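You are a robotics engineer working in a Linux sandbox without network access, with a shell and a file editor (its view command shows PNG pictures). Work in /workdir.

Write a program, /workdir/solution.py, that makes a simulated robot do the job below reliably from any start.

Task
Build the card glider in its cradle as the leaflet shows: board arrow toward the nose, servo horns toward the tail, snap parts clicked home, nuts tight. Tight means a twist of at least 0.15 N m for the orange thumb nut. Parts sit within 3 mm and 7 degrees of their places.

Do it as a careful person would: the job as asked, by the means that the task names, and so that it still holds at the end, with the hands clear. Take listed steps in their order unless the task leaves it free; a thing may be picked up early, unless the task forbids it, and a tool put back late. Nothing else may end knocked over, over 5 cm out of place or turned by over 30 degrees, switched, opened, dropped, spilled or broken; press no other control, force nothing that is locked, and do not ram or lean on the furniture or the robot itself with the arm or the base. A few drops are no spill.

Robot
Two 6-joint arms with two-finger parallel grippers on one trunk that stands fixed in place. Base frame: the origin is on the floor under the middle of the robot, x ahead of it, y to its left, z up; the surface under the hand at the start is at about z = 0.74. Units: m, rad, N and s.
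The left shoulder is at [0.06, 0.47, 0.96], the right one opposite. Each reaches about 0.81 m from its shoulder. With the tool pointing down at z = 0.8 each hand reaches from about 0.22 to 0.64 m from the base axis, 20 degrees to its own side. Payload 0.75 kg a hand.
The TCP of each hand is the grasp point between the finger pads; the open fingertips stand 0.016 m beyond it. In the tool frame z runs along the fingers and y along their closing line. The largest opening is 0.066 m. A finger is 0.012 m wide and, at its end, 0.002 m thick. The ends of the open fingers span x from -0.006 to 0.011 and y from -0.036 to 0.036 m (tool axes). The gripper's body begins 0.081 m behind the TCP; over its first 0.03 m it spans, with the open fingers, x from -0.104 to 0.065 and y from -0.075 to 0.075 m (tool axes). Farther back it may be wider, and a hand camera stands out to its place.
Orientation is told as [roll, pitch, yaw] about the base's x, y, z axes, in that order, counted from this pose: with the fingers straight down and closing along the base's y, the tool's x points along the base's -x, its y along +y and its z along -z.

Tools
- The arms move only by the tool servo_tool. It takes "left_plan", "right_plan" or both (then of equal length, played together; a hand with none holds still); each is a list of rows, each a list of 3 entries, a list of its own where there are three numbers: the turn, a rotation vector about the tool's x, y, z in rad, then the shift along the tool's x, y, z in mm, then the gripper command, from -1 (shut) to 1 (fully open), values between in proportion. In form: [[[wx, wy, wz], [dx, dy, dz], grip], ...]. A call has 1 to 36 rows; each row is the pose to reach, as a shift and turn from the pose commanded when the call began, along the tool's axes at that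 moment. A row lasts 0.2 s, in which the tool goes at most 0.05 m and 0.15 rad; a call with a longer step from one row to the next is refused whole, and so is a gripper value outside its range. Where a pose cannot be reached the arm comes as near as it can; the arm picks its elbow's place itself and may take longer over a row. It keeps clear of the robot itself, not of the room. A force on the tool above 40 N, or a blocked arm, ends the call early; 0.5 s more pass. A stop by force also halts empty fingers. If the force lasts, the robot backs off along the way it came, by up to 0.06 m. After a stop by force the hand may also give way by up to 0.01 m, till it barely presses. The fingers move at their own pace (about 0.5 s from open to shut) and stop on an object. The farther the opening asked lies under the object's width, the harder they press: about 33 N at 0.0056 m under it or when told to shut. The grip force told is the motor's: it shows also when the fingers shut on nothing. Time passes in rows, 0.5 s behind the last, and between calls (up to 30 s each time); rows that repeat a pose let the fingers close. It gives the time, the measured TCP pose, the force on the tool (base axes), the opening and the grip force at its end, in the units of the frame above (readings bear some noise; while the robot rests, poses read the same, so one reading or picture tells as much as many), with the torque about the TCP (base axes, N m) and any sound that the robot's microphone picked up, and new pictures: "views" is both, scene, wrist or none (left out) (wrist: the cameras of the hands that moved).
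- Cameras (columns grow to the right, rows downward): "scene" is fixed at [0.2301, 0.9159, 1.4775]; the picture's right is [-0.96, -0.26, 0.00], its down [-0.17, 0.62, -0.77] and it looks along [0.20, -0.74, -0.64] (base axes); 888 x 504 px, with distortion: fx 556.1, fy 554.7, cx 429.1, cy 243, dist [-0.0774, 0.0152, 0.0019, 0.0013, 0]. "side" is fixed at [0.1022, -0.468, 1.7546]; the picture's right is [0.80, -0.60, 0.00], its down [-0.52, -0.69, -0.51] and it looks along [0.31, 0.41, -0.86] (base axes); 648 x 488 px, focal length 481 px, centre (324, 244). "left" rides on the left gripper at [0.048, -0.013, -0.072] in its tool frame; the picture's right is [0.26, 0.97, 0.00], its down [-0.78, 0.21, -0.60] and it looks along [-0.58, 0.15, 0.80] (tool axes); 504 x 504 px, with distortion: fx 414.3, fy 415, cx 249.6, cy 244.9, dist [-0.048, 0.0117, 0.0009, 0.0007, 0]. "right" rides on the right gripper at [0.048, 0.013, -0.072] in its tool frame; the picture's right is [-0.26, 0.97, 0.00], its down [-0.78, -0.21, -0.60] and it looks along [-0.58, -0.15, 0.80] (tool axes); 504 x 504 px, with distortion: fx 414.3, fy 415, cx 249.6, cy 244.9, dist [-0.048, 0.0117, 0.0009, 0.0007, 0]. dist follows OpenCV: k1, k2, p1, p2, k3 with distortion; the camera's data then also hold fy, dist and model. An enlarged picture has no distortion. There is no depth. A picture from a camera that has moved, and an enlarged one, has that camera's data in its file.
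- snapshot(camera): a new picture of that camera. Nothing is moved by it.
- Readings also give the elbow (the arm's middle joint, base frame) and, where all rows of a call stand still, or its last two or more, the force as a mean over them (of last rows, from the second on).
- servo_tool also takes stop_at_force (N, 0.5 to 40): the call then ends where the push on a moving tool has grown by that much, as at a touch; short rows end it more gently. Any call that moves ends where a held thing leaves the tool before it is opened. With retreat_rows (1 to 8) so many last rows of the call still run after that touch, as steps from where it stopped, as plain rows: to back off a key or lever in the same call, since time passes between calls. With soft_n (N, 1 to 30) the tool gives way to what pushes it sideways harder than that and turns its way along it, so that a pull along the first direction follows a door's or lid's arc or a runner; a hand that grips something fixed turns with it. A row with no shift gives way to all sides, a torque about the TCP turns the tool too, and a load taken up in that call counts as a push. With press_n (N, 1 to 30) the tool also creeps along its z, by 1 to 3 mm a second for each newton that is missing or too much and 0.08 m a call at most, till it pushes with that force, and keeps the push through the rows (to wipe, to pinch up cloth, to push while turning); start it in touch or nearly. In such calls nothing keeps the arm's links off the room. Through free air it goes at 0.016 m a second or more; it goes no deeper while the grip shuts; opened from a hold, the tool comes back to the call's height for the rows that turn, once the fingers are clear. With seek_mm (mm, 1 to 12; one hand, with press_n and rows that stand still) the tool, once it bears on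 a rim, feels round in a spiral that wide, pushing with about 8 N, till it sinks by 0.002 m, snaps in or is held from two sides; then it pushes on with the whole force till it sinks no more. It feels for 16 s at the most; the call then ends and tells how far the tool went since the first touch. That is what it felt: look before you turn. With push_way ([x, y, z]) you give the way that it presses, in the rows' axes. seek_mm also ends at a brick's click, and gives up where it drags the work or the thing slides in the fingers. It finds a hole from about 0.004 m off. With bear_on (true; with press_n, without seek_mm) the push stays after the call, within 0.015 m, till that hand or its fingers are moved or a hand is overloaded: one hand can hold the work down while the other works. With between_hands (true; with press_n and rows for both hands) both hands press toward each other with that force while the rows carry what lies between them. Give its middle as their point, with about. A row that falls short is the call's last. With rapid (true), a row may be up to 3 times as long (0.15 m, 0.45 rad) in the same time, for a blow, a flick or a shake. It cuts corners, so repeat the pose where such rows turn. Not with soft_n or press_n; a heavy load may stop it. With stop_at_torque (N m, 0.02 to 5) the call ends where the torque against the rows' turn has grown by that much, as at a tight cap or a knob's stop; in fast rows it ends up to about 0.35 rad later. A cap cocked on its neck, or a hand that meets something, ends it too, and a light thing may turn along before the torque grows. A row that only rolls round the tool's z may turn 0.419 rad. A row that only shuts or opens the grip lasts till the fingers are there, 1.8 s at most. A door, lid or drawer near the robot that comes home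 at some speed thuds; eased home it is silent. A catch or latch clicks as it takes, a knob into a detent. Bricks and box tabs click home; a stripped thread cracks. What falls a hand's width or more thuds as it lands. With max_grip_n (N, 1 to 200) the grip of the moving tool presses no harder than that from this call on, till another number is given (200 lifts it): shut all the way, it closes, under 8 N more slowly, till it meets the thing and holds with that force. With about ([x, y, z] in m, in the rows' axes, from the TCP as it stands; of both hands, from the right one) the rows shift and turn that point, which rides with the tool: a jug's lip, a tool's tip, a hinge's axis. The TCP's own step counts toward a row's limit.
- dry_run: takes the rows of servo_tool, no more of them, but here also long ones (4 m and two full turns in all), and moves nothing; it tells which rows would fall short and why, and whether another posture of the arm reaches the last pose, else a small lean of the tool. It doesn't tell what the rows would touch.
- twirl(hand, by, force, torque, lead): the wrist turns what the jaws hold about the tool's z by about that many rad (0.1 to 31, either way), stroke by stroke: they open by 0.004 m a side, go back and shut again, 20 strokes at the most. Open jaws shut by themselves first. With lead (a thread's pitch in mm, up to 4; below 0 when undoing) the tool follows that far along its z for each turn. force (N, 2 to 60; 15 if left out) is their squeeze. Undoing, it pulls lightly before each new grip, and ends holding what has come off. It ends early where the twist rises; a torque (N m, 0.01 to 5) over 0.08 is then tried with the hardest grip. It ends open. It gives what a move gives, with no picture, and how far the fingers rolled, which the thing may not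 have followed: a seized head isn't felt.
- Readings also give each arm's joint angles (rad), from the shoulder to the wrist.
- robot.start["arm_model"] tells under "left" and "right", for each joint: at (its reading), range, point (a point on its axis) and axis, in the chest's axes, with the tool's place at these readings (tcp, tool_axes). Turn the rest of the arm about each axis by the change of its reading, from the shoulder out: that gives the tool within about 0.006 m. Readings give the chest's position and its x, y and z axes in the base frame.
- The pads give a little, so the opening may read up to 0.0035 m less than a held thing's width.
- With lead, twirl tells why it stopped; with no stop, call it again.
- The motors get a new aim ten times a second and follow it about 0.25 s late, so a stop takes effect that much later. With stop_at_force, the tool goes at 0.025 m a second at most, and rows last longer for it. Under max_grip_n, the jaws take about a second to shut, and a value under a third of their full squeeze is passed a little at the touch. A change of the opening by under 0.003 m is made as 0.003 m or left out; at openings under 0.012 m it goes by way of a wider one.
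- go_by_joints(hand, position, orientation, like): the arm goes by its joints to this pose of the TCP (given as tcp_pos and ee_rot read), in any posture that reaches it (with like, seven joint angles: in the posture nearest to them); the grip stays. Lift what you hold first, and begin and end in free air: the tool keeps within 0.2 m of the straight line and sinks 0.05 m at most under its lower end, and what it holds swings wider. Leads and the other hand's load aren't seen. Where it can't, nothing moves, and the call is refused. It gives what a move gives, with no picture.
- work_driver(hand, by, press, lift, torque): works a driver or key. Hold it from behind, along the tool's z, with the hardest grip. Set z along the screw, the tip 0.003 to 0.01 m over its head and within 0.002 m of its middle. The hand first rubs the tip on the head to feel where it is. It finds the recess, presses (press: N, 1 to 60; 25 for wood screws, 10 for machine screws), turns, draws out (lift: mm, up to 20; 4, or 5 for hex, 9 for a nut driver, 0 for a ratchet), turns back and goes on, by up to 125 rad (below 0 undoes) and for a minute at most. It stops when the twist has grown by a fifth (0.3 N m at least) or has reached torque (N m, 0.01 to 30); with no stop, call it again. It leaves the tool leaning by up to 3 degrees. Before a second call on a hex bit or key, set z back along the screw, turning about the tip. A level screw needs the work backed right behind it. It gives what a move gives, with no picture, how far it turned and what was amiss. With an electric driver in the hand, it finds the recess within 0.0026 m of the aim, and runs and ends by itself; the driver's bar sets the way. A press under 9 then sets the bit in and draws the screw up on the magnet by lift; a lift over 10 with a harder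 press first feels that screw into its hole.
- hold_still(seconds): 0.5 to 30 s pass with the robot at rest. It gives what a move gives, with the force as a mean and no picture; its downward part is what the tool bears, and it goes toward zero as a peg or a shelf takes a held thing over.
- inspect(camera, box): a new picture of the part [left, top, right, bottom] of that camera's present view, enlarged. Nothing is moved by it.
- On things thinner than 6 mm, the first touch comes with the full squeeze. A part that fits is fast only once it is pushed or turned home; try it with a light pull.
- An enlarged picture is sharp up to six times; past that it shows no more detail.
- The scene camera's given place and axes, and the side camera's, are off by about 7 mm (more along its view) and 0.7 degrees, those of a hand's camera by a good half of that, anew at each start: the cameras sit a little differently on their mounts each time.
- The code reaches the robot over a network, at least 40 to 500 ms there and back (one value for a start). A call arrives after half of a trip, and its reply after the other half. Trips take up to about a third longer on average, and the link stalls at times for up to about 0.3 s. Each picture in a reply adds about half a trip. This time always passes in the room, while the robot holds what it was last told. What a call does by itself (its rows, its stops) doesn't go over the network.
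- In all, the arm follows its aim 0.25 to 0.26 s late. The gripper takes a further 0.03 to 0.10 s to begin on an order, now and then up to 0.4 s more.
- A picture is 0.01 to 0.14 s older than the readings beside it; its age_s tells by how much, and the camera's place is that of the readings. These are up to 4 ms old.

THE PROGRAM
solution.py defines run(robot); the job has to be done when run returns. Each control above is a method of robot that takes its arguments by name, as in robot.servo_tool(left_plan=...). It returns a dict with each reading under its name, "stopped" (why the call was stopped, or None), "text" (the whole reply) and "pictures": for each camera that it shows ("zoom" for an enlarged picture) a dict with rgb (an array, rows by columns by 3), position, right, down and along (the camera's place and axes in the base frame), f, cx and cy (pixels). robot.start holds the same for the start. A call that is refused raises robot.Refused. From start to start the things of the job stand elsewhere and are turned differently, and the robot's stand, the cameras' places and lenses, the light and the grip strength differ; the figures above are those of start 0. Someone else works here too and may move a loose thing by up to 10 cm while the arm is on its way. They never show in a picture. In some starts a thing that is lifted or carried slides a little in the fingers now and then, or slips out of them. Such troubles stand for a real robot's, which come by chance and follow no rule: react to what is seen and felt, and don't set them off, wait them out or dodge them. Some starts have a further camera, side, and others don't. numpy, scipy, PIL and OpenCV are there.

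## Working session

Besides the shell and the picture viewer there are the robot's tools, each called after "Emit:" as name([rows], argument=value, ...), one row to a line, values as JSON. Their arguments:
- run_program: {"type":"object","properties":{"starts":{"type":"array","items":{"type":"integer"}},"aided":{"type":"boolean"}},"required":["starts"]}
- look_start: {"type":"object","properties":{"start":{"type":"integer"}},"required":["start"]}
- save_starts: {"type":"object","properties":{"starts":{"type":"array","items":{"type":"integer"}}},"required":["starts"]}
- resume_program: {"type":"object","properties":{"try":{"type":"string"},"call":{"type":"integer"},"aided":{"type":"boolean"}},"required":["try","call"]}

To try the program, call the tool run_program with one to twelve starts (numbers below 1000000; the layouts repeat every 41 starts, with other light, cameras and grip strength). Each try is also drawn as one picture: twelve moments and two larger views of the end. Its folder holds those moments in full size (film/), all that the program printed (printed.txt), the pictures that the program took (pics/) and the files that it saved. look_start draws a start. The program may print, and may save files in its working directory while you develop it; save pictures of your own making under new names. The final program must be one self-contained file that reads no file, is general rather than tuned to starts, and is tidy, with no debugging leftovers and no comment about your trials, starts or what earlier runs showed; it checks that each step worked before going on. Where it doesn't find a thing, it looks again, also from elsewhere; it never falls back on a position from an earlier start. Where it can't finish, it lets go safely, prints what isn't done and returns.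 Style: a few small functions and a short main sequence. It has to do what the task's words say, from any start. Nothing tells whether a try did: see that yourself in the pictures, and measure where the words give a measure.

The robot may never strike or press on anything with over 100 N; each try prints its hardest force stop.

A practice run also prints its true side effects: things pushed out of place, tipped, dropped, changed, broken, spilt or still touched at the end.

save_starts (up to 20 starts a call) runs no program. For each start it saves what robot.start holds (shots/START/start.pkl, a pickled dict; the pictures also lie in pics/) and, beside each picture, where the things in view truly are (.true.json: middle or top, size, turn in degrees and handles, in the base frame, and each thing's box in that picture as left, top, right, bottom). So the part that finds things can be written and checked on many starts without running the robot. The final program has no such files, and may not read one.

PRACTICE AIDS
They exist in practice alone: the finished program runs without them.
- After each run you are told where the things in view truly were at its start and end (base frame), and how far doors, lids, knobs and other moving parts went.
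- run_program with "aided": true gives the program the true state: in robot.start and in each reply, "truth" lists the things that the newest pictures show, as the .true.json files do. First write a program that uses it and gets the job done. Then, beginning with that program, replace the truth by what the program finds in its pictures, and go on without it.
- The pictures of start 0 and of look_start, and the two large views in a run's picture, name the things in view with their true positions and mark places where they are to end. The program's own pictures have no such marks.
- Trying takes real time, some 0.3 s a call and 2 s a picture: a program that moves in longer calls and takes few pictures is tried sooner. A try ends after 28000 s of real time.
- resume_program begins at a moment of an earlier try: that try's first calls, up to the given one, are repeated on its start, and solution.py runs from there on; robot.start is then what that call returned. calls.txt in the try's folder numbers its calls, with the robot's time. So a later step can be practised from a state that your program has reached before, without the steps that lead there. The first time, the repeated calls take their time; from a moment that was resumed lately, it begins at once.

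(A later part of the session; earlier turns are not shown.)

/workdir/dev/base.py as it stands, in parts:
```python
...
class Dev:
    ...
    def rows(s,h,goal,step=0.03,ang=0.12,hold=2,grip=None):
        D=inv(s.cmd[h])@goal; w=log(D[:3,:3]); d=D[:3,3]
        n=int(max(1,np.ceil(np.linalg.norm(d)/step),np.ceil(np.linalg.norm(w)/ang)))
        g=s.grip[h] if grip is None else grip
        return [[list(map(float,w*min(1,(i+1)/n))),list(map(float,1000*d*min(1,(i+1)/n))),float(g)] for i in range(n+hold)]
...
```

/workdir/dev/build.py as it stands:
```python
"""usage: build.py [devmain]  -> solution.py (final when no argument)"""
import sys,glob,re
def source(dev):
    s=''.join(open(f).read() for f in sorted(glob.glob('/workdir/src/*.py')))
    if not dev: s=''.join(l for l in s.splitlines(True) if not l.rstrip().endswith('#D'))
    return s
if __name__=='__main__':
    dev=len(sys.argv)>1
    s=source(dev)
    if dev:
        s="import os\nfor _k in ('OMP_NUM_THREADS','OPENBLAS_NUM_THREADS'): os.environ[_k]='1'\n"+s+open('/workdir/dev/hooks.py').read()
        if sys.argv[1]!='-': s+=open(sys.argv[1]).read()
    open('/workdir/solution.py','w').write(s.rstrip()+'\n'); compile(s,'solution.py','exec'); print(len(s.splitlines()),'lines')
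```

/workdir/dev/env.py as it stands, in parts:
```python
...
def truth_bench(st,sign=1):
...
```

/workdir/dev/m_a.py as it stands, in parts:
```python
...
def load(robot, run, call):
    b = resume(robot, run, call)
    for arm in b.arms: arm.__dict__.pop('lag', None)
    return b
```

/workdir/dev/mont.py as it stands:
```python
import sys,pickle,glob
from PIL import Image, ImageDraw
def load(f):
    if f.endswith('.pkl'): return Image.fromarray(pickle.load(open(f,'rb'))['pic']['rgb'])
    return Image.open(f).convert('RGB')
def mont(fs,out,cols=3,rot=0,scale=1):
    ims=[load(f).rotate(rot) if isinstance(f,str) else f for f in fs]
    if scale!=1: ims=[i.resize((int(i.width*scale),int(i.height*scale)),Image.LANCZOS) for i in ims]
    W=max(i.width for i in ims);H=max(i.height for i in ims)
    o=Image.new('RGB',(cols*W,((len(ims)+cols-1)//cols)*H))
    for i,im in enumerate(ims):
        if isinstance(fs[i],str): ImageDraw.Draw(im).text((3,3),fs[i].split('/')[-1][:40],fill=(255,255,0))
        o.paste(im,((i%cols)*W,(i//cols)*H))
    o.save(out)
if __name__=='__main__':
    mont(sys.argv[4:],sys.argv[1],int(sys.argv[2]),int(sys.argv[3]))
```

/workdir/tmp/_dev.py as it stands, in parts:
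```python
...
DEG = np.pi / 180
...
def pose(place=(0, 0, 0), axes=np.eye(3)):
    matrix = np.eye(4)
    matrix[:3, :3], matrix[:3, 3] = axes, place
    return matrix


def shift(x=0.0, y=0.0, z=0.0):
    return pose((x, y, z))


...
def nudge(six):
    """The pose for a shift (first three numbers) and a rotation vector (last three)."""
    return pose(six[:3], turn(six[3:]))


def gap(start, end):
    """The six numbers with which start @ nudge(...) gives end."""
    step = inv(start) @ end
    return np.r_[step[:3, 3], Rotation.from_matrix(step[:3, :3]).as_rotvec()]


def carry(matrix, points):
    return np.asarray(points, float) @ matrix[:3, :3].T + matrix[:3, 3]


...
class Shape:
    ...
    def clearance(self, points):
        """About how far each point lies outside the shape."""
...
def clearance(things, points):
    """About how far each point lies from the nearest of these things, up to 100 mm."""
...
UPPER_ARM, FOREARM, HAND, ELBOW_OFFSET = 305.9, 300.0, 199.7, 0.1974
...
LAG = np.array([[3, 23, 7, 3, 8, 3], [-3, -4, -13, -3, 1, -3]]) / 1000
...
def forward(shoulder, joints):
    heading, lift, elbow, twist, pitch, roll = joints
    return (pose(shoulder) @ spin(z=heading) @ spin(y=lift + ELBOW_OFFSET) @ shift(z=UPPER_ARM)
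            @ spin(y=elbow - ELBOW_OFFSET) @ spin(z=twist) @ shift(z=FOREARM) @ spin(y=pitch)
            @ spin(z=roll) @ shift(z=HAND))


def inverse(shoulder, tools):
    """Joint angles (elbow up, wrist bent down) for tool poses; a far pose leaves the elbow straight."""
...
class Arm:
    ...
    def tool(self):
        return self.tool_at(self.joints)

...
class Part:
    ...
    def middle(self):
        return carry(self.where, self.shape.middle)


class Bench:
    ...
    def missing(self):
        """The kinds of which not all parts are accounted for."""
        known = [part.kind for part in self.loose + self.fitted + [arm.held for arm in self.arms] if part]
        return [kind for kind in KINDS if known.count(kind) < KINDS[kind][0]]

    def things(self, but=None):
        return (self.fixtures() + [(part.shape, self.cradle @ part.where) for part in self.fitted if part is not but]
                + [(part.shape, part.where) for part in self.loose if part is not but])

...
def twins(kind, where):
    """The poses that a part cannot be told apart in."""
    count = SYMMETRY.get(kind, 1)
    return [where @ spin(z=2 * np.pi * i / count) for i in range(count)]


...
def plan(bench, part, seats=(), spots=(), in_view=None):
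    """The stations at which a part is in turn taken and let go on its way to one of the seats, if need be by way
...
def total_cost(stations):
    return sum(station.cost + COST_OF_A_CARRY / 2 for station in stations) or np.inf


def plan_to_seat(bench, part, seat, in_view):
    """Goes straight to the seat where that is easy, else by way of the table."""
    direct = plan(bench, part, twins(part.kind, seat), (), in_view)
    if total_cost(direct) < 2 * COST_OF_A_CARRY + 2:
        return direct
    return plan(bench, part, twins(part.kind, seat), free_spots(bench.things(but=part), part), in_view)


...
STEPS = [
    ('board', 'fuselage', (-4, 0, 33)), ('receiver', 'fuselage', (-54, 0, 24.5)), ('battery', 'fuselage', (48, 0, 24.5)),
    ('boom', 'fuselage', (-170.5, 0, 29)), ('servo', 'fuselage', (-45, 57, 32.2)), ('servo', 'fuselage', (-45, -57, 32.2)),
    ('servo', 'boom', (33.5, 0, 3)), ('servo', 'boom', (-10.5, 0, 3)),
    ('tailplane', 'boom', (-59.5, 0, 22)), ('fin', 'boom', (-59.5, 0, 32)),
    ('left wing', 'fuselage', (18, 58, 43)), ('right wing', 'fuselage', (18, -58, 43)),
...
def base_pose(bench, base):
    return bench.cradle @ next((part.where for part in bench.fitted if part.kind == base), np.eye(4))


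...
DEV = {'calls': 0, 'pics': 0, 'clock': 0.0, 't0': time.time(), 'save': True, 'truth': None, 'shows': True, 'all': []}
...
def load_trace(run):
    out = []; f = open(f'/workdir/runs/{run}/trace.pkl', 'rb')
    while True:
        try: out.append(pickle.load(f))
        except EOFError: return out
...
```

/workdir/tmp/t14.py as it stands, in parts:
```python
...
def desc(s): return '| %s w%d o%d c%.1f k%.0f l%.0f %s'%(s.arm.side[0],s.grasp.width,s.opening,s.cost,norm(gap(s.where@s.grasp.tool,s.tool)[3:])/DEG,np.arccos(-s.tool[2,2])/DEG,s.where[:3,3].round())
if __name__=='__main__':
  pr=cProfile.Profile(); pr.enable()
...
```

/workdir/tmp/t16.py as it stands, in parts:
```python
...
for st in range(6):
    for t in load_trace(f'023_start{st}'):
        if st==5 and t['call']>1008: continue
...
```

```bash
cd /workdir && cp -r src tmp/src_run023 && cat > tmp/t17.py <<'E'
from env import *
DEV['shows']=False
def desc(s): return '| %s w%d c%.1f k%.0f l%.0f'%(s.arm.side[0],s.grasp.width,s.cost,norm(gap(s.where@s.grasp.tool,s.tool)[3:])/DEG,np.arccos(-s.tool[2,2])/DEG)
for st in range(int(sys.argv[1]),int(sys.argv[2])):
    b=truth_bench(st,1 if st%2 else -1); print('start',st,'missing',b.missing(),flush=True)
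    for k,base,at in STEPS:
        frame=base_pose(b,base); seat=frame@shift(*at); iv=carry(frame,(0,0,20)); t=time.time()
        ps=[p for p in b.loose if p.kind==k]
        if len(ps)>1: ps.sort(key=lambda p: total_cost(plan(b,p,twins(k,seat),(),iv)))
        m=[]
        for p in ps:
            m=plan_to_seat(b,p,seat,iv)
            if m: break
        if ps:
            col=min(clearance(b.things(but=p),carry(shift(z=z)@p.where,p.shape.points)).min() for z in (10,25,40,55,70))
            print(' ',st,k,'NONE' if not m else '','%.1fs'%(time.time()-t),p.middle[:2].round(),'col %.0f'%col,*map(desc,m),flush=True)
            b.loose.remove(p)
        b.fitted.append(Part(k,inv(b.cradle)@seat))
E
(timeout 5000 dev/py tmp/t17.py 0 40 > tmp/plan_all.txt 2>&1 &) ; sleep 3
cat > tmp/t18.py <<'E'
from env import *
from scipy.optimize import least_squares
for st in range(6):
  T=load_trace(f'023_start{st}')
  for side in ('left','right'):
    sh=np.array([60.0,470.0*(1 if side=='left' else -1),960.0]); rows=[]
    for t in T:
        if t['side']!=side or (st==5 and t['call']>1008): continue
        A=np.vstack([t['was'],t['aims']])
        if len(A)<4 or norm(A[-1]-A[-2])>1e-9 or abs(t['joints']-t['before']).max()<0.05: continue
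        S=np.zeros(6)
        for j in range(6):
            d=np.diff(A[:,j]); nz=np.flatnonzero(abs(d)>1e-6)
            if not len(nz): continue
            s=np.sign(d[nz[-1]]); run=0
            for k in nz[::-1]:
                if np.sign(d[k])!=s: break
                run+=abs(d[k])
            if run>0.06: S[j]=s
        rows.append((A[-1],t['joints'],S,t['call']))
    if len(rows)<15: continue
    A=np.array([r[0] for r in rows]); J=np.array([r[1] for r in rows]); S=np.array([r[2] for r in rows]); P=np.array([forward(sh,a) for a in A])
    def res(x):
        D=pose(sh)@nudge(x[:6])@pose(-sh); C=inverse(sh,D@P)
        return ((J-C-x[6:12]*S-x[12:18])*1000*abs(S))
    def rep(e): return ' '.join('%4.1f/%4.1f'%(np.median(abs(e[S[:,j]!=0,j])),np.percentile(abs(e[S[:,j]!=0,j]),90)) for j in range(6))
    x0=np.r_[np.zeros(6),(LAG[1]-LAG[0])/2,LAG.mean(0)]
    r=least_squares(lambda x: np.r_[res(x).ravel(),x[[12,15,17]]*1e4],x0,loss='soft_l1',f_scale=3,x_scale=np.r_[1,1,1,np.ones(15)*0.003])
    r2=least_squares(lambda x: res(np.r_[np.zeros(6),x]).ravel(),x0[6:],loss='soft_l1',f_scale=3)
    print(st,side,len(rows),'\n  now  ',rep(res(x0)),'\n  const',rep(res(np.r_[np.zeros(6),r2.x])),(r2.x*1000).round(0),'\n  D    ',rep(res(r.x)),r.x[:3].round(1),(r.x[3:]*1000).round(0))
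E
timeout 500 dev/py tmp/t18.py
```

```text
0 left 167 
  now    3.6/ 9.3  5.4/16.4 10.8/23.3  7.0/15.6  5.4/12.9  3.2/ 8.5 
  const  2.8/ 6.4  5.7/12.4  5.7/14.2  5.4/10.2  3.5/ 9.4  2.9/ 8.1 [  1. -10.  -1.  -2.  -3.  -3.  -0.   8.   6.  -6.  -1.  -1.] 
  D      2.1/ 6.2  4.9/11.6  3.7/10.2  1.9/ 4.2  3.2/ 7.3  2.5/ 6.3 [ 0.  -3.1 -1.5] [-11.  -8.   3.  -0. -11.  -7.  -4.  -3.  -3.  -0.  13.   8.  -0.   0.   1.]
0 right 136 
  now    6.7/13.8  8.6/18.1  8.2/15.1  8.8/22.2  8.4/15.6 12.8/26.4 
  const  3.8/ 8.7  5.7/13.3  5.5/14.1  8.3/18.5  4.4/11.7  5.2/14.4 [  2. -15.  -8.   0.  -4.  -3.  -3.   2.   2.   5.  -4. -12.] 
  D      2.3/ 5.7  4.9/12.3  5.0/13.1  1.8/ 4.9  3.4/ 8.7  3.4/ 6.4 [ 3.2 -1.2 -0.2] [ 17. -15.   7.  -0. -10.  -8.  -3.  -4.  -2.  -0.  14.  11.   0.  -4.  -1.]
1 left 64 
  now    3.9/10.7  2.8/11.3  8.8/17.8  5.2/19.1  7.8/13.3  3.5/11.1 
  const  3.1/ 6.4  2.7/10.4  4.8/11.4  4.7/17.0  2.9/ 7.7  3.7/12.7 [  1. -14.  -6.  -0.  -4.  -3.   2.   8.   4.  -3.  -3.   1.] 
  D      2.2/ 5.0  2.2/10.4  4.7/ 7.1  2.2/ 4.2  2.4/ 8.8  2.2/ 5.9 [ 0.4 -1.9 -1.4] [-14. -12.   2.  -1. -14.  -8.  -3.  -3.  -3.  -0.  17.   9.  -0.  -3.   0.]
1 right 21 
  now    6.4/ 9.9  5.8/14.3  8.8/16.1  6.0/ 6.5  5.7/ 9.6  4.2/ 8.5 
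  const  3.3/ 5.0  3.2/ 9.6  6.0/10.5  1.1/ 2.0  2.2/ 7.0  3.2/ 9.4 [  2. -10.  -6.  -2.  -4.  -3.  -2.   3.   3.  -5.  -1.  -3.] 
  D      2.2/ 6.1  3.4/ 9.3  3.0/ 8.7  1.5/ 4.7  3.3/ 5.3  3.5/ 8.0 [ 0.6  1.9 -1.5] [  9. -10.  -2.   1. -11. -11.  -4.  -4.  -1.  -0.   9.   8.  -0.   1.  -0.]
2 left 102 
  now    3.0/11.9  5.0/13.1  7.6/16.7 12.6/23.6  6.0/12.2  5.4/18.1 
  const  2.3/ 7.5  3.8/11.7  3.7/10.8  8.9/14.6  2.9/ 7.8  6.3/12.0 [  1. -13.  -5.  -3.  -2.  -4.   2.   7.   2. -12.  -1.   7.] 
  D      1.8/ 4.7  3.0/ 9.7  2.8/ 6.3  1.7/ 4.9  2.5/ 6.0  3.2/ 6.3 [ 1.4 -1.7 -1.6] [-19. -14.   1.  -0. -14.  -7.  -3.  -3.  -3.   0.  18.   9.   0.  -1.   0.]
2 right 193 
  now    4.7/ 7.4  3.5/11.0  6.7/19.3  3.6/13.3  3.4/ 9.4  3.3/ 7.6 
  const  2.2/ 6.8  4.1/ 9.0  3.9/11.2  3.6/12.7  3.3/ 7.7  2.5/ 6.8 [  1. -12.  -2.  -3.  -2.  -5.  -1.   8.  -4.   1.   5.  -1.] 
  D      2.5/ 4.8  2.4/10.7  2.3/ 6.3  2.2/ 3.5  2.8/ 6.2  2.3/ 5.4 [ 2.   2.1 -0. ] [ 14. -11.   1.  -0. -13.  -6.  -3.  -3.  -5.  -0.  16.  11.  -0.  -1.  -0.]
3 left 142 
  now    2.6/ 8.7  5.5/14.5  7.8/16.6 14.1/21.7  6.2/13.9  5.7/14.4 
  const  2.6/ 6.6  5.7/13.2  4.1/11.9  5.5/15.0  3.5/10.8  5.0/10.5 [ -1. -13.  -4.  -2.  -3.  -4.   1.  12.   3. -14.  -1.   5.] 
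  D      2.0/ 5.9  3.7/12.1  3.2/12.6  2.9/ 8.3  3.9/ 7.9  2.7/ 8.3 [ 0.8 -1.9 -0.5] [-16.  -9.   2.  -1. -13.  -6.  -3.  -2.  -3.   0.  20.   8.  -0.  -3.   0.]
3 right 45 
  now    4.1/10.9  4.8/16.0  9.4/17.8  3.9/11.1  4.1/10.6  3.5/12.0 
  const  2.8/ 7.7  4.3/14.7  5.1/11.9  2.9/11.7  4.0/ 9.4  3.2/12.0 [  1. -11.  -1.  -2.  -1.  -3.   0.  10.  -2.  -1.   4.   1.] 
  D      2.1/ 5.3  3.8/15.2  4.6/ 8.1  3.1/ 5.9  4.1/ 6.4  2.6/ 5.7 [ 1.4  1.9 -0.3] [ 11. -15.  -0.   0. -12.  -5.  -6.  -2.  -3.  -0.  20.   8.   0.  -1.  -0.]
4 left 72 
  now   10.0/21.6  8.0/15.5 12.1/21.3 11.5/23.3  8.6/17.5  7.2/27.4 
  const  5.3/13.4  3.8/11.4  4.8/11.7  8.8/14.1  4.4/10.1  7.7/18.7 [  2. -13.  -6.  -4.  -3.  -1.   8.   2.   9. -12.  -4.   7.] 
  D      3.1/ 6.3  5.0/ 9.6  3.7/11.8  2.0/ 3.7  3.1/ 7.8  2.5/ 5.5 [ 0.9 -0.8 -0.9] [-20. -13.   1.  -1. -10.  -8.  -4.  -3.  -2.   0.  15.  11.   0.  -4.   0.]
4 right 78 
  now    4.1/10.0  4.8/15.5  8.2/15.7  8.2/15.1  4.6/ 9.7  4.0/11.3 
  const  1.6/ 6.7  4.9/13.2  4.0/ 9.1  8.6/13.8  3.9/ 8.8  5.1/10.9 [ 1. -9. -2. -2. -3. -2. -0.  7. -2.  3.  2. -1.] 
  D      2.4/ 6.0  4.2/13.0  3.8/ 9.4  2.3/ 4.8  3.3/ 6.9  2.6/ 7.0 [1.8 2.1 0.1] [ 11. -15.  -1.  -0. -10.  -6.  -4.  -3.  -3.  -0.  14.   9.   0.  -2.  -0.]
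5 left 112 
  now    4.1/10.6  4.9/12.1  5.5/15.2  8.2/16.4  7.5/13.9  6.9/16.3 
  const  3.3/ 8.5  2.9/ 9.7  3.4/ 9.5  4.3/12.1  3.6/10.5  5.3/12.7 [  0. -11.  -6.  -0.  -2.  -2.   2.   5.   2.  -9.  -3.   6.] 
  D      2.0/ 6.4  2.5/10.5  2.7/ 7.9  2.5/ 5.4  2.9/ 7.2  3.5/ 7.3 [ 1.1 -1.2 -1.4] [-15. -12.  -0.  -1. -11.  -8.  -3.  -2.  -2.   0.  15.   7.   0.  -2.   0.]
5 right 160 
  now    2.2/ 6.3  7.7/12.5  9.7/22.5  2.2/ 6.7  6.3/13.4  3.6/ 6.6 
  const  1.5/ 4.1  3.3/13.5  5.2/10.6  2.2/ 6.8  4.2/ 9.9  2.7/ 6.7 [ -1. -15.  -3.  -3.  -0.  -5.   0.  17. -11.  -0.   9.   0.] 
  D      1.4/ 4.0  3.0/ 9.0  4.5/ 9.2  2.0/ 4.6  3.4/ 7.7  2.4/ 6.0 [1.7 2.3 0.2] [ 10. -10.  -0.  -1. -16.  -7.  -3.  -2.  -3.   0.  18.  12.   0.  -2.  -0.]
```

```bash
cd /workdir && cat > tmp/t19.py <<'E'
from env import *
from scipy.optimize import least_squares
def data(run,side,cut=1e9):
    T=load_trace(run); rows=[]
    for t in T:
        if t['side']!=side or t['call']>cut: continue
        A=np.vstack([t['was'],t['aims']])
        if len(A)<4 or norm(A[-1]-A[-2])>1e-9 or abs(t['joints']-t['before']).max()<0.05: continue
        S=np.zeros(6); V=np.zeros(6)
        for j in range(6):
            d=np.diff(A[:,j]); nz=np.flatnonzero(abs(d)>1e-6)
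            if not len(nz): continue
            s=np.sign(d[nz[-1]]); run_=0
            for k in nz[::-1]:
                if np.sign(d[k])!=s: break
                run_+=abs(d[k])
            if run_>0.06: S[j]=s; V[j]=d[nz[-1]]
        rows.append((A[-1],t['joints'],S,V))
    return [np.array([r[i] for r in rows]) for i in range(4)]
if __name__=='__main__':
 for st in range(6):
  for side in ('left','right'):
    sh=np.array([60.0,470.0*(1 if side=='left' else -1),960.0])
    A,J,S,V=data(f'023_start{st}',side,1008 if st==5 else 1e9)
    if len(A)<60: continue
    P=np.array([forward(sh,a) for a in A]); up,fo,ha=np.sin([J[:,1]+ELBOW_OFFSET,J[:,1]+J[:,2],J[:,1]+J[:,2]+J[:,4]]); ha=(P[:,:2,2]*np.c_[np.cos(J[:,0]),np.sin(J[:,0])]).sum(1)
    def res(x):
        D=pose(sh)@nudge(x[:6])@pose(-sh); C=inverse(sh,D@P); sag=np.zeros_like(J)
        sag[:,1]=x[12]*up+x[13]*fo+x[14]*ha; sag[:,2]=x[15]*fo+x[16]*ha; sag[:,4]=x[17]*ha+x[18]
        return ((J-C-x[6:12]*S-sag-x[19:25]*V)*1000*abs(S))
    def rep(e): return ' '.join('%4.1f/%4.1f'%(np.median(abs(e[S[:,j]!=0,j])),np.percentile(abs(e[S[:,j]!=0,j]),90)) for j in range(6))
    r=least_squares(lambda x: res(x).ravel(),np.zeros(25),loss='soft_l1',f_scale=3,x_scale=np.r_[1,1,1,np.ones(22)*0.003])
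    print(st,side,len(A),rep(res(r.x)),'\n    D',r.x[:3].round(1),(r.x[3:6]*1000).round(0),'fr',(r.x[6:12]*1000).round(0),'sag',(r.x[12:19]*1000).round(0),'vel',(r.x[19:]*1000).round(0))
E
timeout 500 dev/py tmp/t19.py; cat tmp/plan_all.txt | head -70
```

```text
0 left 167  2.2/ 5.9  3.0/ 7.6  3.4/10.1  1.8/ 4.0  3.0/ 7.1  2.6/ 6.3 
    D [ 0.1 -2.8 -0.9] [-11.  -8.   2.] fr [ -1. -16.  -7.  -2.  -4.  -2.] sag [17.  5. -6. 10.  3.  3. -1.] vel [ 10.  71.  19. -46.  16. -14.]
0 right 136  2.3/ 6.2  3.5/ 8.9  5.1/12.7  1.6/ 4.2  3.0/ 8.5  3.0/ 6.2 
    D [ 3.3 -1.7 -0.9] [ 18. -14.   9.] fr [ -2. -15.  -7.  -1.  -3.  -1.] sag [18.  6. -2.  9.  5. -0. -2.] vel [ 21.  45.  -2. -58. -40. -18.]
1 left 64  2.2/ 5.0  1.9/ 5.7  3.5/ 7.8  2.5/ 3.8  2.0/ 8.1  2.1/ 5.7 
    D [ 0.4 -1.8 -1.2] [-14. -11.   2.] fr [ -2. -15.  -6.  -4.  -2.  -4.] sag [20.  4. -4.  9.  3. -6. -3.] vel [ 28.   5. -42.  19. -41.   4.]
2 left 102  1.6/ 4.7  2.0/ 5.1  2.0/ 6.4  1.4/ 3.9  2.4/ 5.6  2.8/ 6.3 
    D [ 0.9 -1.4 -1.7] [-18. -13.   1.] fr [ -2. -14.  -6.  -1.  -2.  -2.] sag [20.  6.  3.  7.  1.  6.  0.] vel [ 29.  11.   1. -69. -14. -15.]
2 right 193  2.0/ 4.5  2.0/ 4.5  2.5/ 6.4  0.8/ 3.4  2.8/ 5.4  2.3/ 5.5 
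    D [1.9 1.5 0.1] [ 14. -11.   2.] fr [ -2. -16.  -3.  -1.  -3.   0.] sag [22.  5.  4. 10. -4. 11.  0.] vel [ 35.  42. -33. -51.  11. -40.]
3 left 142  2.1/ 6.1  2.5/ 7.0  3.0/10.3  2.8/ 7.5  3.7/ 7.9  2.8/ 8.1 
    D [ 0.4 -2.  -0.9] [-16.  -8.   2.] fr [ -1. -14.  -5.  -0.  -2.  -0.] sag [22.  5. -2.  8.  7.  1. -1.] vel [ -6.  -2. -10. -77.  -6. -23.]
4 left 72  2.8/ 6.7  2.8/ 7.4  3.2/12.8  1.7/ 3.4  3.6/ 7.4  2.3/ 5.4 
    D [ 1.  -0.5 -0.6] [-20. -13.   0.] fr [ -2. -13.  -6.  -3.  -2.  -3.] sag [19.  8. -0. 12.  2.  8. -4.] vel [ 23.   4. -27. -38. -23.   2.]
4 right 78  2.5/ 5.9  2.5/ 7.9  3.2/ 9.1  1.9/ 5.0  3.3/ 7.3  1.6/ 6.8 
    D [1.8 1.8 0.3] [ 11. -14.  -0.] fr [  0. -14.  -5.  -3.  -2.  -3.] sag [19.  7.  0. 10.  4.  2. -2.] vel [ -6.  22.  -9. -33. -24.  -1.]
5 left 112  1.3/ 5.3  2.6/ 5.5  2.5/ 7.5  2.6/ 4.9  2.8/ 7.3  3.4/ 7.1 
    D [ 1.1 -1.  -1.6] [-15. -11.  -1.] fr [ -3. -14.  -6.  -2.  -2.  -2.] sag [20.  3. -2.  7.  4. -0. -1.] vel [ 41.  33.  -8. -33.   2.  -5.]
5 right 160  1.3/ 3.8  2.1/ 5.1  4.0/ 8.7  2.0/ 4.8  3.0/ 7.5  2.3/ 5.9 
    D [1.7 2.1 0.1] [ 11. -10.  -0.] fr [ -1. -17.  -4.  -2.   2.  -2.] sag [23. -0.  1. 10.  2.  6. -1.] vel [  27.    8.  -70.  -31. -101.  -12.]
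start 0 missing []
  0 board  2.4s [326. 106.] col 14 | l w40 c0.2 k0 l15 | l w40 c0.4 k0 l15
  0 receiver  0.8s [310.  12.] col -0 | l w34 c0.0 k0 l0 | l w34 c0.0 k0 l0
  0 battery  1.1s [ 661. -182.] col 32 | r w30 c1.3 k0 l30 | r w30 c3.0 k0 l30
  0 boom  4.2s [410. 332.] col 2 | l w32 c1.1 k0 l37 | l w32 c1.7 k0 l45 | l w28 c0.2 k0 l8 | l w28 c0.2 k0 l0
  0 servo  3.2s [617. 332.] col 54 | l w13 c0.2 k0 l15 | l w13 c0.9 k0 l15
  0 servo  2.6s [309. 245.] col 89 | l w13 c0.0 k0 l0 | l w13 c0.1 k0 l0
  0 servo  10.6s [558.  81.] col 2 | l w13 c11.6 k27 l26 | l w13 c1.2 k0 l23
  0 servo  4.8s [568.   9.] col 3 | r w13 c6.7 k18 l39 | r w13 c1.1 k0 l38 | l w13 c0.0 k0 l0 | l w13 c0.0 k0 l0
  0 tailplane  0.6s [339. 427.] col 55 | l w22 c0.3 k0 l15 | l w22 c0.5 k0 l15
  0 fin  6.1s [489. 471.] col 60 | l w44 c3.4 k0 l45 | l w44 c1.7 k0 l45 | l w18 c0.2 k0 l8 | l w18 c0.0 k0 l0
  0 left wing  2.1s [ 601. -358.] col 100 | r w60 c2.0 k0 l8 | r w60 c0.4 k0 l8 | l w60 c0.8 k0 l23 | l w60 c2.1 k0 l23
  0 right wing  0.6s [ 405. -202.] col 71 | r w60 c1.1 k0 l30 | r w60 c2.3 k0 l30
  0 nut  0.9s [ 305. -414.] col 41 | r w24 c1.1 k0 l38 | r w24 c2.7 k0 l37
  0 nut  0.2s [ 334. -345.] col 100 | r w24 c0.2 k0 l15 | r w24 c0.5 k0 l15
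  0 hatch  0.6s [694. 473.] col 49 | l w12 c0.9 k0 l30 | l w12 c1.5 k0 l30
```

```bash
cd /workdir && grep -h -n "as far as\|out of reach" runs/023_start*/log.txt | cut -c1-330; cat > tmp/t20.py <<'E'
from env import *
np.set_printoptions(precision=3)
mn=[]
for st in range(6):
  for t in load_trace(f'023_start{st}'):
    mn.append((t['aims'][:,2].min(),st,t['call'],t['joints'][2]))
for m in sorted(mn)[:25]: print(np.array(m))
import pickle
s=pickle.load(open('shots/0/start.pkl','rb'))
for j in s['arm_model']['left']['joints']: print(j)
E
timeout 200 dev/py tmp/t20.py
```

```text
1146:1008 p167  1924s    >> servo_tool None right hand out of reach, approached as far as the arm can: row 1 (row 1: the arm can't take that pose from this posture; short by 0.0 m and 0.052 rad)
[  0.605   0.    398.      0.569]
[  0.605   0.    399.      0.569]
[  0.605   0.    400.      1.683]
[  0.61    0.    192.      0.584]
[  0.61    0.    193.      0.588]
[  0.61    0.    194.      0.859]
[  0.634   0.    187.      0.614]
[  0.634   0.    188.      0.6  ]
[  0.634   0.    189.      0.601]
[  0.634   0.    190.      0.618]
[  0.634   0.    191.      0.618]
[  0.656   0.    396.      0.639]
[  0.657   0.    397.      0.624]
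[  0.667   0.    393.      0.661]
[  0.667   0.    394.      0.659]
[  0.667   0.    395.      0.643]
[  0.706   0.    160.      0.704]
[  0.717   0.    183.      0.734]
[  0.717   0.    184.      0.711]
[  0.717   0.    185.      0.716]
[  0.717   0.    186.      0.708]
[ 0.723  5.    69.     0.718]
[ 0.723  5.    70.     0.713]
[ 0.726  5.    71.     0.741]
[  0.727   0.    161.      1.074]Traceback (most recent call last):
  File "/workdir/tmp/t20.py", line 10, in <module>
    for j in s['arm_model']['left']['joints']: print(j)
             ~~~~~~~~~~~~~~~~~~~~~~^^^^^^^^^^
KeyError: 'joints'
```

```bash
cd /workdir && grep -v "lower\|close \|swing\|   down\|fingers \|blob\|leg \|push" runs/023_start0/log.txt | cut -c1-220 | sed -n 1,140p
```

```text
   3 p000     7s cradle left 0.69 1592 [-48.25 7.41 1.98 | 0.11 -1.55 -1.48] prior 120.68
   5 p001    14s leaflet 0.76 302 [685.49 132.48 738.57 | 0.52 0.23 -3.73]
   7 p002    19s cradle left 0.74 1674 [-1.17 -1.01 -0.46 | -0.43 0.36 -0.02] prior 4.47
   9 p003    23s cradle left 0.76 1739 [0.30 -0.02 0.77 | -0.19 0.09 0.14] prior 2.54
  12 p004    32s cradle left 0.74 1328 [-0.89 0.53 0.42 | 0.09 0.19 0.08] prior 3.19
  27 p011    91s cradle right 0.70 1491 [3.66 15.29 -0.01 | 4.52 -3.01 4.05] prior 43.06
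  29 p012    97s cradle right 0.76 1689 [1.62 -0.22 -1.47 | -0.25 -0.35 0.01] prior 3.51
  31 p013   102s cradle right 0.77 1492 [-0.18 1.40 1.98 | 0.25 -0.09 -0.30] prior 2.73
  34 p014   110s cradle right 0.74 1537 [0.52 -0.72 -0.49 | -0.33 -0.40 -0.14] prior 2.80
  47 p020   137s LOOSE missing [] []
  47 p020   137s CHECKPOINT board real 209 cpu 57
  50 p021   145s cradle left 0.73 915 [0.12 0.05 0.54 | 0.09 0.24 0.02] prior 1.91
  50 p021   145s again board 0.81 [2.04 -1.63 -0.25 | 0.40 1.01 -0.23]
  50 p021   145s leaning 0.85 0.85 [-0.01 -0.00 -0.03 | 0.05 0.01 -0.01] truth [-0.88  2.81 -0.45 -0.29  0.11]
  50 p021   145s again receiver 0.66 [1.83 -2.02 -0.47 | -0.25 -0.33 1.01]
  50 p021   145s PLAN board | left w40 o54 c0.2 lean 15 at [325. 109.] | left w40 o54 c0.4 lean 15 at [459.  67.]
  52 p022   153s again board 0.81 [-0.13 0.54 0.04 | 0.14 -0.23 0.23]
  54 p023   156s again board 0.82 [0.33 0.07 0.07 | -0.24 -0.36 -0.06]
  60 p023   165s shut 38.80 40 [0.15 -0.52 -0.54 | 0.16 -0.01 -0.00]
  62 p024   167s held board 0.79 0.79 524 [0.32 -0.09 0.96 | -0.01 -0.05 -0.04]
  65 p025   176s cradle left 0.70 745 [0.06 0.25 0.11 | -0.03 0.18 -0.05] prior 1.92
  65 p025   176s held board 0.77 0.77 524 [0.12 -0.01 -0.06 | -0.08 0.31 -0.06]
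  65 p025   176s OFF [0.79 1.23 31.26 | -0.02 -0.04 0.02]
  67 p026   180s cradle left 0.64 771 [-0.19 0.29 0.30 | 0.14 0.20 -0.02] prior 1.86
  67 p026   180s held board 0.77 0.77 523 [-0.01 -0.03 -0.02 | 0.05 -0.10 0.04]
  67 p026   180s OFF [0.01 0.62 11.01 | 0.10 -0.03 0.17]
  67 p026   180s CHECKPOINT lined up real 260 cpu 66
  74 p026   191s HEIGHT board 1.17
  77 p026   196s    >> servo_tool None heard: snap
  80 p027   199s cradle left 0.59 756 [0.01 -0.12 0.29 | -0.03 -0.09 0.02] prior 1.82
  80 p027   199s held board 0.72 0.72 512 [-0.07 0.01 0.06 | -0.06 -0.47 0.09]
  80 p027   199s OFF [0.25 0.09 0.07 | -0.40 -0.48 0.84]
  83 p028   205s cradle left 0.68 1187 [0.09 0.16 0.52 | 0.03 -0.03 -0.00] prior 1.79
  83 p028   205s FINAL board 0.82 0.82 [0.27 0.07 -0.01 | -0.23 0.09 0.87] [0.27 0.07 -0.01 | -0.23 0.11 0.87]
  83 p028   205s CHECKPOINT receiver real 287 cpu 68
  85 p029   210s cradle left 0.71 297 [-0.44 0.90 0.13 | 0.28 0.19 0.04] prior 1.83
  85 p029   210s again receiver 0.65 [-0.40 -0.40 0.10 | 0.23 -0.42 -0.18]
  85 p029   210s leaning 0.66 0.66 [0.05 -0.10 0.05 | -0.34 -0.10 0.16] truth [-0.97  2.96  0.52 -0.15  0.24]
  85 p029   210s PLAN receiver | left w34 o48 c0.0 lean 0 at [309.  15.] | left w34 o48 c0.0 lean 0 at [459. 117.]
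  87 p030   214s again receiver 0.63 [-0.42 -0.45 0.19 | -0.05 0.13 -0.00]
  89 p031   217s again receiver 0.67 [-0.02 0.34 -1.12 | 0.09 -0.02 -0.16]
 100 p031   233s shut 32.90 34 [1.88 0.47 0.34 | 0.22 -0.05 -0.93]
 102 p032   235s held receiver 0.78 0.78 247 [-0.69 -0.09 -0.28 | -0.01 -0.54 -0.89]
 104 p033   240s cradle left 0.76 1240 [-0.35 -0.43 -0.15 | -0.01 0.10 0.06] prior 1.80
 104 p033   240s held receiver 0.68 0.68 247 [0.10 0.00 -0.17 | -0.08 -0.10 0.00]
 104 p033   240s OFF [0.54 -4.44 34.89 | -0.19 0.59 0.32]
 106 p034   243s cradle left 0.73 1249 [-0.32 -0.44 0.10 | 0.01 0.02 0.03] prior 1.79
 106 p034   243s held receiver 0.68 0.68 247 [-0.06 0.04 0.32 | -0.15 0.21 -0.03]
 106 p034   243s OFF [-0.01 1.04 11.98 | 0.38 0.29 0.16]
 106 p034   243s CHECKPOINT lined up real 329 cpu 75
 113 p034   254s HEIGHT receiver 0.47
 115 p035   256s cradle left 0.72 1198 [-0.41 -0.61 0.10 | 0.08 0.13 0.13] prior 1.78
 115 p035   256s held receiver 0.63 0.62 211 [-0.09 0.03 -0.11 | -0.09 -0.56 0.03]
 115 p035   256s OFF [-0.30 0.22 0.16 | 0.25 -0.40 0.02]
 118 p036   262s cradle left 0.71 1709 [-0.25 -0.30 0.02 | 0.11 0.07 0.09] prior 1.77
 118 p036   262s FINAL receiver 0.55 0.54 [-0.40 0.52 0.49 | 0.66 0.10 -0.03] [-0.15 0.79 0.98 | 1.51 -0.19 -0.32]
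 118 p036   262s CHECKPOINT battery real 351 cpu 77
 121 p037   271s again battery 0.74 [-0.24 -1.11 0.86 | 0.45 0.18 -0.34]
 121 p037   271s leaning 0.67 0.67 [-0.02 0.22 0.23 | 0.09 -0.06 0.04] truth [-1.63  2.81  1.94 -0.11  0.16]
 121 p037   271s again nose 0.76 [-1.69 -1.13 0.78 | 0.06 0.04 0.27]
 121 p037   271s PLAN battery | right w30 o44 c1.3 lean 30 at [ 659. -179.] | right w30 o33 c3.2 lean 30 at [459.  15.]
 123 p038   276s again battery 0.76 [0.13 -0.45 -0.78 | -0.19 0.20 -0.21]
 125 p039   279s again battery 0.75 [-0.10 -0.23 -0.26 | -0.10 0.11 0.02]
 136 p039   295s shut 29.00 30 [-0.82 -0.15 0.63 | 0.05 -0.00 0.05]
 138 p040   297s held battery 0.68 0.68 354 [0.24 -0.08 0.05 | 0.24 0.13 -0.02]
 139 p040   300s    >> servo_tool stopped in row 7 (right hand): the held thing left the tool; the commanded pose is now the measured one 
 139 p040   300s TROUBLE the battery slipped out of the fingers
 139 p040   300s CHECKPOINT trouble real 392 cpu 82
 148 p044   319s cradle right 0.68 550 [-0.56 -0.15 0.11 | 0.23 -0.19 0.05] prior 1.97
 148 p044   319s again battery 0.76 [0.90 -0.29 -0.96 | 0.26 -0.67 0.45]
 148 p044   319s leaning 0.80 0.80 [0.06 -0.03 -0.05 | -0.01 -0.09 -0.00] truth [  -1.13    3.21    0.44   -0.31 -179.71]
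 148 p044   319s again nose 0.45 [0.28 -4.56 -0.50 | 0.20 0.31 -2.14]
 148 p044   319s again servo 0.69 [0.60 0.27 -1.07 | -0.04 -0.64 -1.49]
 148 p044   319s PLAN battery | left w30 o53 c15.5 lean 32 at [553.  -6.] | left w30 o44 c0.7 lean 30 at [290. 580.] | left w30 o44 c0.4 lean 23 at [290. 580.] | left w30 o33 c1.5 lean 23 at [459.  15.]
 152 p045   346s again battery 0.62 [0.29 -1.01 -0.91 | -0.03 0.05 -0.02]
 154 p046   349s again battery 0.61 [0.19 -0.09 -0.22 | -0.19 -0.09 0.12]
 157 p046   358s shut 42.30 30 [0.41 0.21 0.31 | -0.05 -0.01 -0.29]
 159 p046   362s CHECKPOINT trouble real 465 cpu 102
 170 p050   389s cradle right 0.68 590 [-0.06 0.01 0.17 | 0.24 -0.13 0.02] prior 1.86
 170 p050   389s again battery 0.31 [-11.05 -5.80 0.24 | -0.24 -0.39 -0.43]
 170 p050   389s TROUBLE the battery is not where it was
 170 p050   389s CHECKPOINT trouble real 493 cpu 107
 178 p054   406s cradle right 0.64 491 [-0.13 -0.02 0.06 | 0.21 -0.18 -0.11] prior 1.82
 178 p054   406s again battery 0.76 [-0.35 0.07 -1.13 | -0.39 0.09 179.73]
 178 p054   406s leaning 0.81 0.81 [0.01 -0.01 0.03 | -0.03 0.03 0.01] truth [  -1.73    2.34    0.37   -0.22 -179.69]
 178 p054   406s again nose 0.49 [0.20 -3.67 -1.07 | 0.78 0.37 -2.07]
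 178 p054   406s again servo 0.68 [0.12 0.07 -0.24 | -0.25 -0.18 0.03]
 178 p054   406s PLAN battery | right w30 o58 c12.1 lean 26 at [558. -11.] | right w30 o33 c5.4 lean 23 at [459.  15.]
 180 p055   420s again battery 0.76 [-0.82 0.11 -0.73 | 0.26 -0.16 -0.13]
 182 p056   423s again battery 0.72 [0.32 -0.05 -0.59 | 0.09 -0.12 0.04]
 191 p056   436s shut 29.50 30 [0.38 -1.31 1.96 | 0.28 0.53 -0.03]
 193 p057   439s held battery 0.80 0.80 368 [-0.00 0.40 3.25 | -3.89 0.34 -0.66]
 195 p058   443s cradle right 0.69 228 [-0.13 -0.60 -0.48 | 0.22 -0.03 0.16] prior 1.87
 195 p058   443s held battery 0.66 0.66 368 [0.05 0.04 -0.02 | -0.12 -0.04 0.03]
 195 p058   443s OFF [-1.28 -3.06 28.84 | -0.32 -0.35 0.40]
 197 p059   446s cradle right 0.73 258 [0.27 -0.14 -0.75 | 0.23 -0.28 -0.16] prior 1.82
 197 p059   446s held battery 0.68 0.68 336 [-0.02 -0.01 -0.03 | 0.04 -0.11 0.03]
 197 p059   446s OFF [-0.95 -1.57 13.01 | 0.03 -0.08 0.92]
 197 p059   446s CHECKPOINT lined up real 569 cpu 126
 209 p059   464s    wiggle
 212 p059   474s    wiggle
 216 p059   486s    wiggle
 219 p059   497s    wiggle
 220 p059   504s HEIGHT battery 3.57
 221 p060   505s cradle right 0.75 244 [0.12 0.16 -0.30 | 0.01 -0.24 -0.22] prior 1.80
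 221 p060   505s held battery 0.64 0.64 322 [0.01 -0.06 -0.01 | 0.82 -0.04 0.19]
 221 p060   505s OFF [-0.10 -0.06 3.32 | 0.03 1.01 0.63]
 223 p061   508s cradle right 0.76 267 [-0.14 0.22 -0.38 | 0.10 -0.12 -0.12] prior 1.79
 223 p061   508s held battery 0.63 0.63 329 [0.01 -0.00 0.00 | 0.12 -0.01 -0.02]
 223 p061   508s OFF [-2.08 -2.35 10.56 | 0.25 0.10 0.75]
 225 p062   511s cradle right 0.72 209 [-0.09 -0.03 0.08 | 0.08 0.10 0.19] prior 1.78
 225 p062   511s held battery 0.64 0.64 368 [-0.00 -0.01 -0.00 | 0.06 -0.01 0.01]
 225 p062   511s OFF [-3.21 -0.67 15.52 | 0.14 0.12 0.15]
 225 p062   511s CHECKPOINT lined up real 681 cpu 130
 236 p062   528s HEIGHT battery 2.82
 238 p063   530s cradle right 0.73 238 [-0.35 0.41 -0.16 | -0.09 -0.05 0.14] prior 1.77
 238 p063   530s held battery 0.63 0.63 325 [-0.01 -0.00 0.01 | 0.21 -0.01 0.05]
 238 p063   530s OFF [0.04 0.49 3.04 | 0.02 -0.11 0.35]
 241 p064   535s cradle right 0.58 660 [-1.12 0.73 -0.06 | -0.06 -0.09 -0.13] prior 1.77
 241 p064   535s FINAL battery 0.72 0.71 [-0.20 0.19 -0.18 | 0.36 0.12 0.37] [-0.20 0.23 -0.22 | 0.67 0.15 0.41]
 241 p064   535s CHECKPOINT boom real 720 cpu 132
 244 p065   544s cradle left 0.67 491 [1.34 -1.06 0.92 | -0.06 -0.40 0.07] prior 1.95
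 244 p065   544s again boom 0.92 [0.16 0.02 -1.04 | -0.33 -0.05 -0.10]
 244 p065   544s leaning 0.98 0.98 [-0.01 0.01 -0.01 | 0.06 0.00 0.02] truth [-2.41  2.48 -0.23 -0.49  0.11]
 244 p065   544s again tailplane 0.68 [2.61 0.67 0.16 | 0.15 -0.10 -0.21]
 244 p065   544s PLAN boom | left w32 o46 c1.2 lean 38 at [409. 356.] | left w32 o46 c1.7 lean 45 at [490. 563.] | left w28 o42 c0.2 lean 8 at [490. 563.] | left w28 o42 c0.2 lean 0 at [459. 234.]
 246 p066   554s again boom 0.72 [0.33 0.11 -0.78 | 0.32 0.05 -0.32]
 248 p067   557s again boom 0.76 [-0.08 -0.45 -0.16 | -0.11 -0.06 0.17]
 256 p067   569s shut 30.50 32 [-0.42 -0.52 0.42 | -0.06 0.20 0.33]
 258 p068   571s held boom 0.72 0.72 326 [0.12 -0.12 0.54 | -0.23 -0.25 0.28]
 265 p068   585s CHECKPOINT set down real 793 cpu 142
 267 p069   590s again boom 0.87 [-0.27 -1.04 -1.94 | -7.58 0.15 1.32]
 267 p069   590s leaning 0.88 0.88 [-0.00 -0.00 -0.01 | -0.01 0.00 0.00] truth [-3.36  2.29 -0.23  0.32  0.1 ]
 267 p069   590s again fin 0.84 [0.95 -0.44 0.64 | -0.06 0.04 -0.51]
 267 p069   590s PLAN boom | left w28 o42 c0.0 lean 0 at [490. 555.] | left w28 o42 c0.2 lean 0 at [459. 233.]
 269 p070   595s again boom 0.76 [0.13 0.44 -0.65 | 0.16 -0.18 0.05]
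 271 p071   598s again boom 0.78 [0.02 0.35 -0.41 | 0.09 -0.08 -0.11]
 281 p071   612s shut 26.80 28 [0.85 -0.30 4.12 | -0.18 0.18 0.06]
 283 p072   614s held boom 0.80 0.80 381 [0.03 -0.22 0.31 | -0.26 -0.02 0.30]
 285 p073   620s cradle left 0.73 629 [0.13 0.20 -0.15 | -0.01 -0.04 0.30] prior 1.77
```

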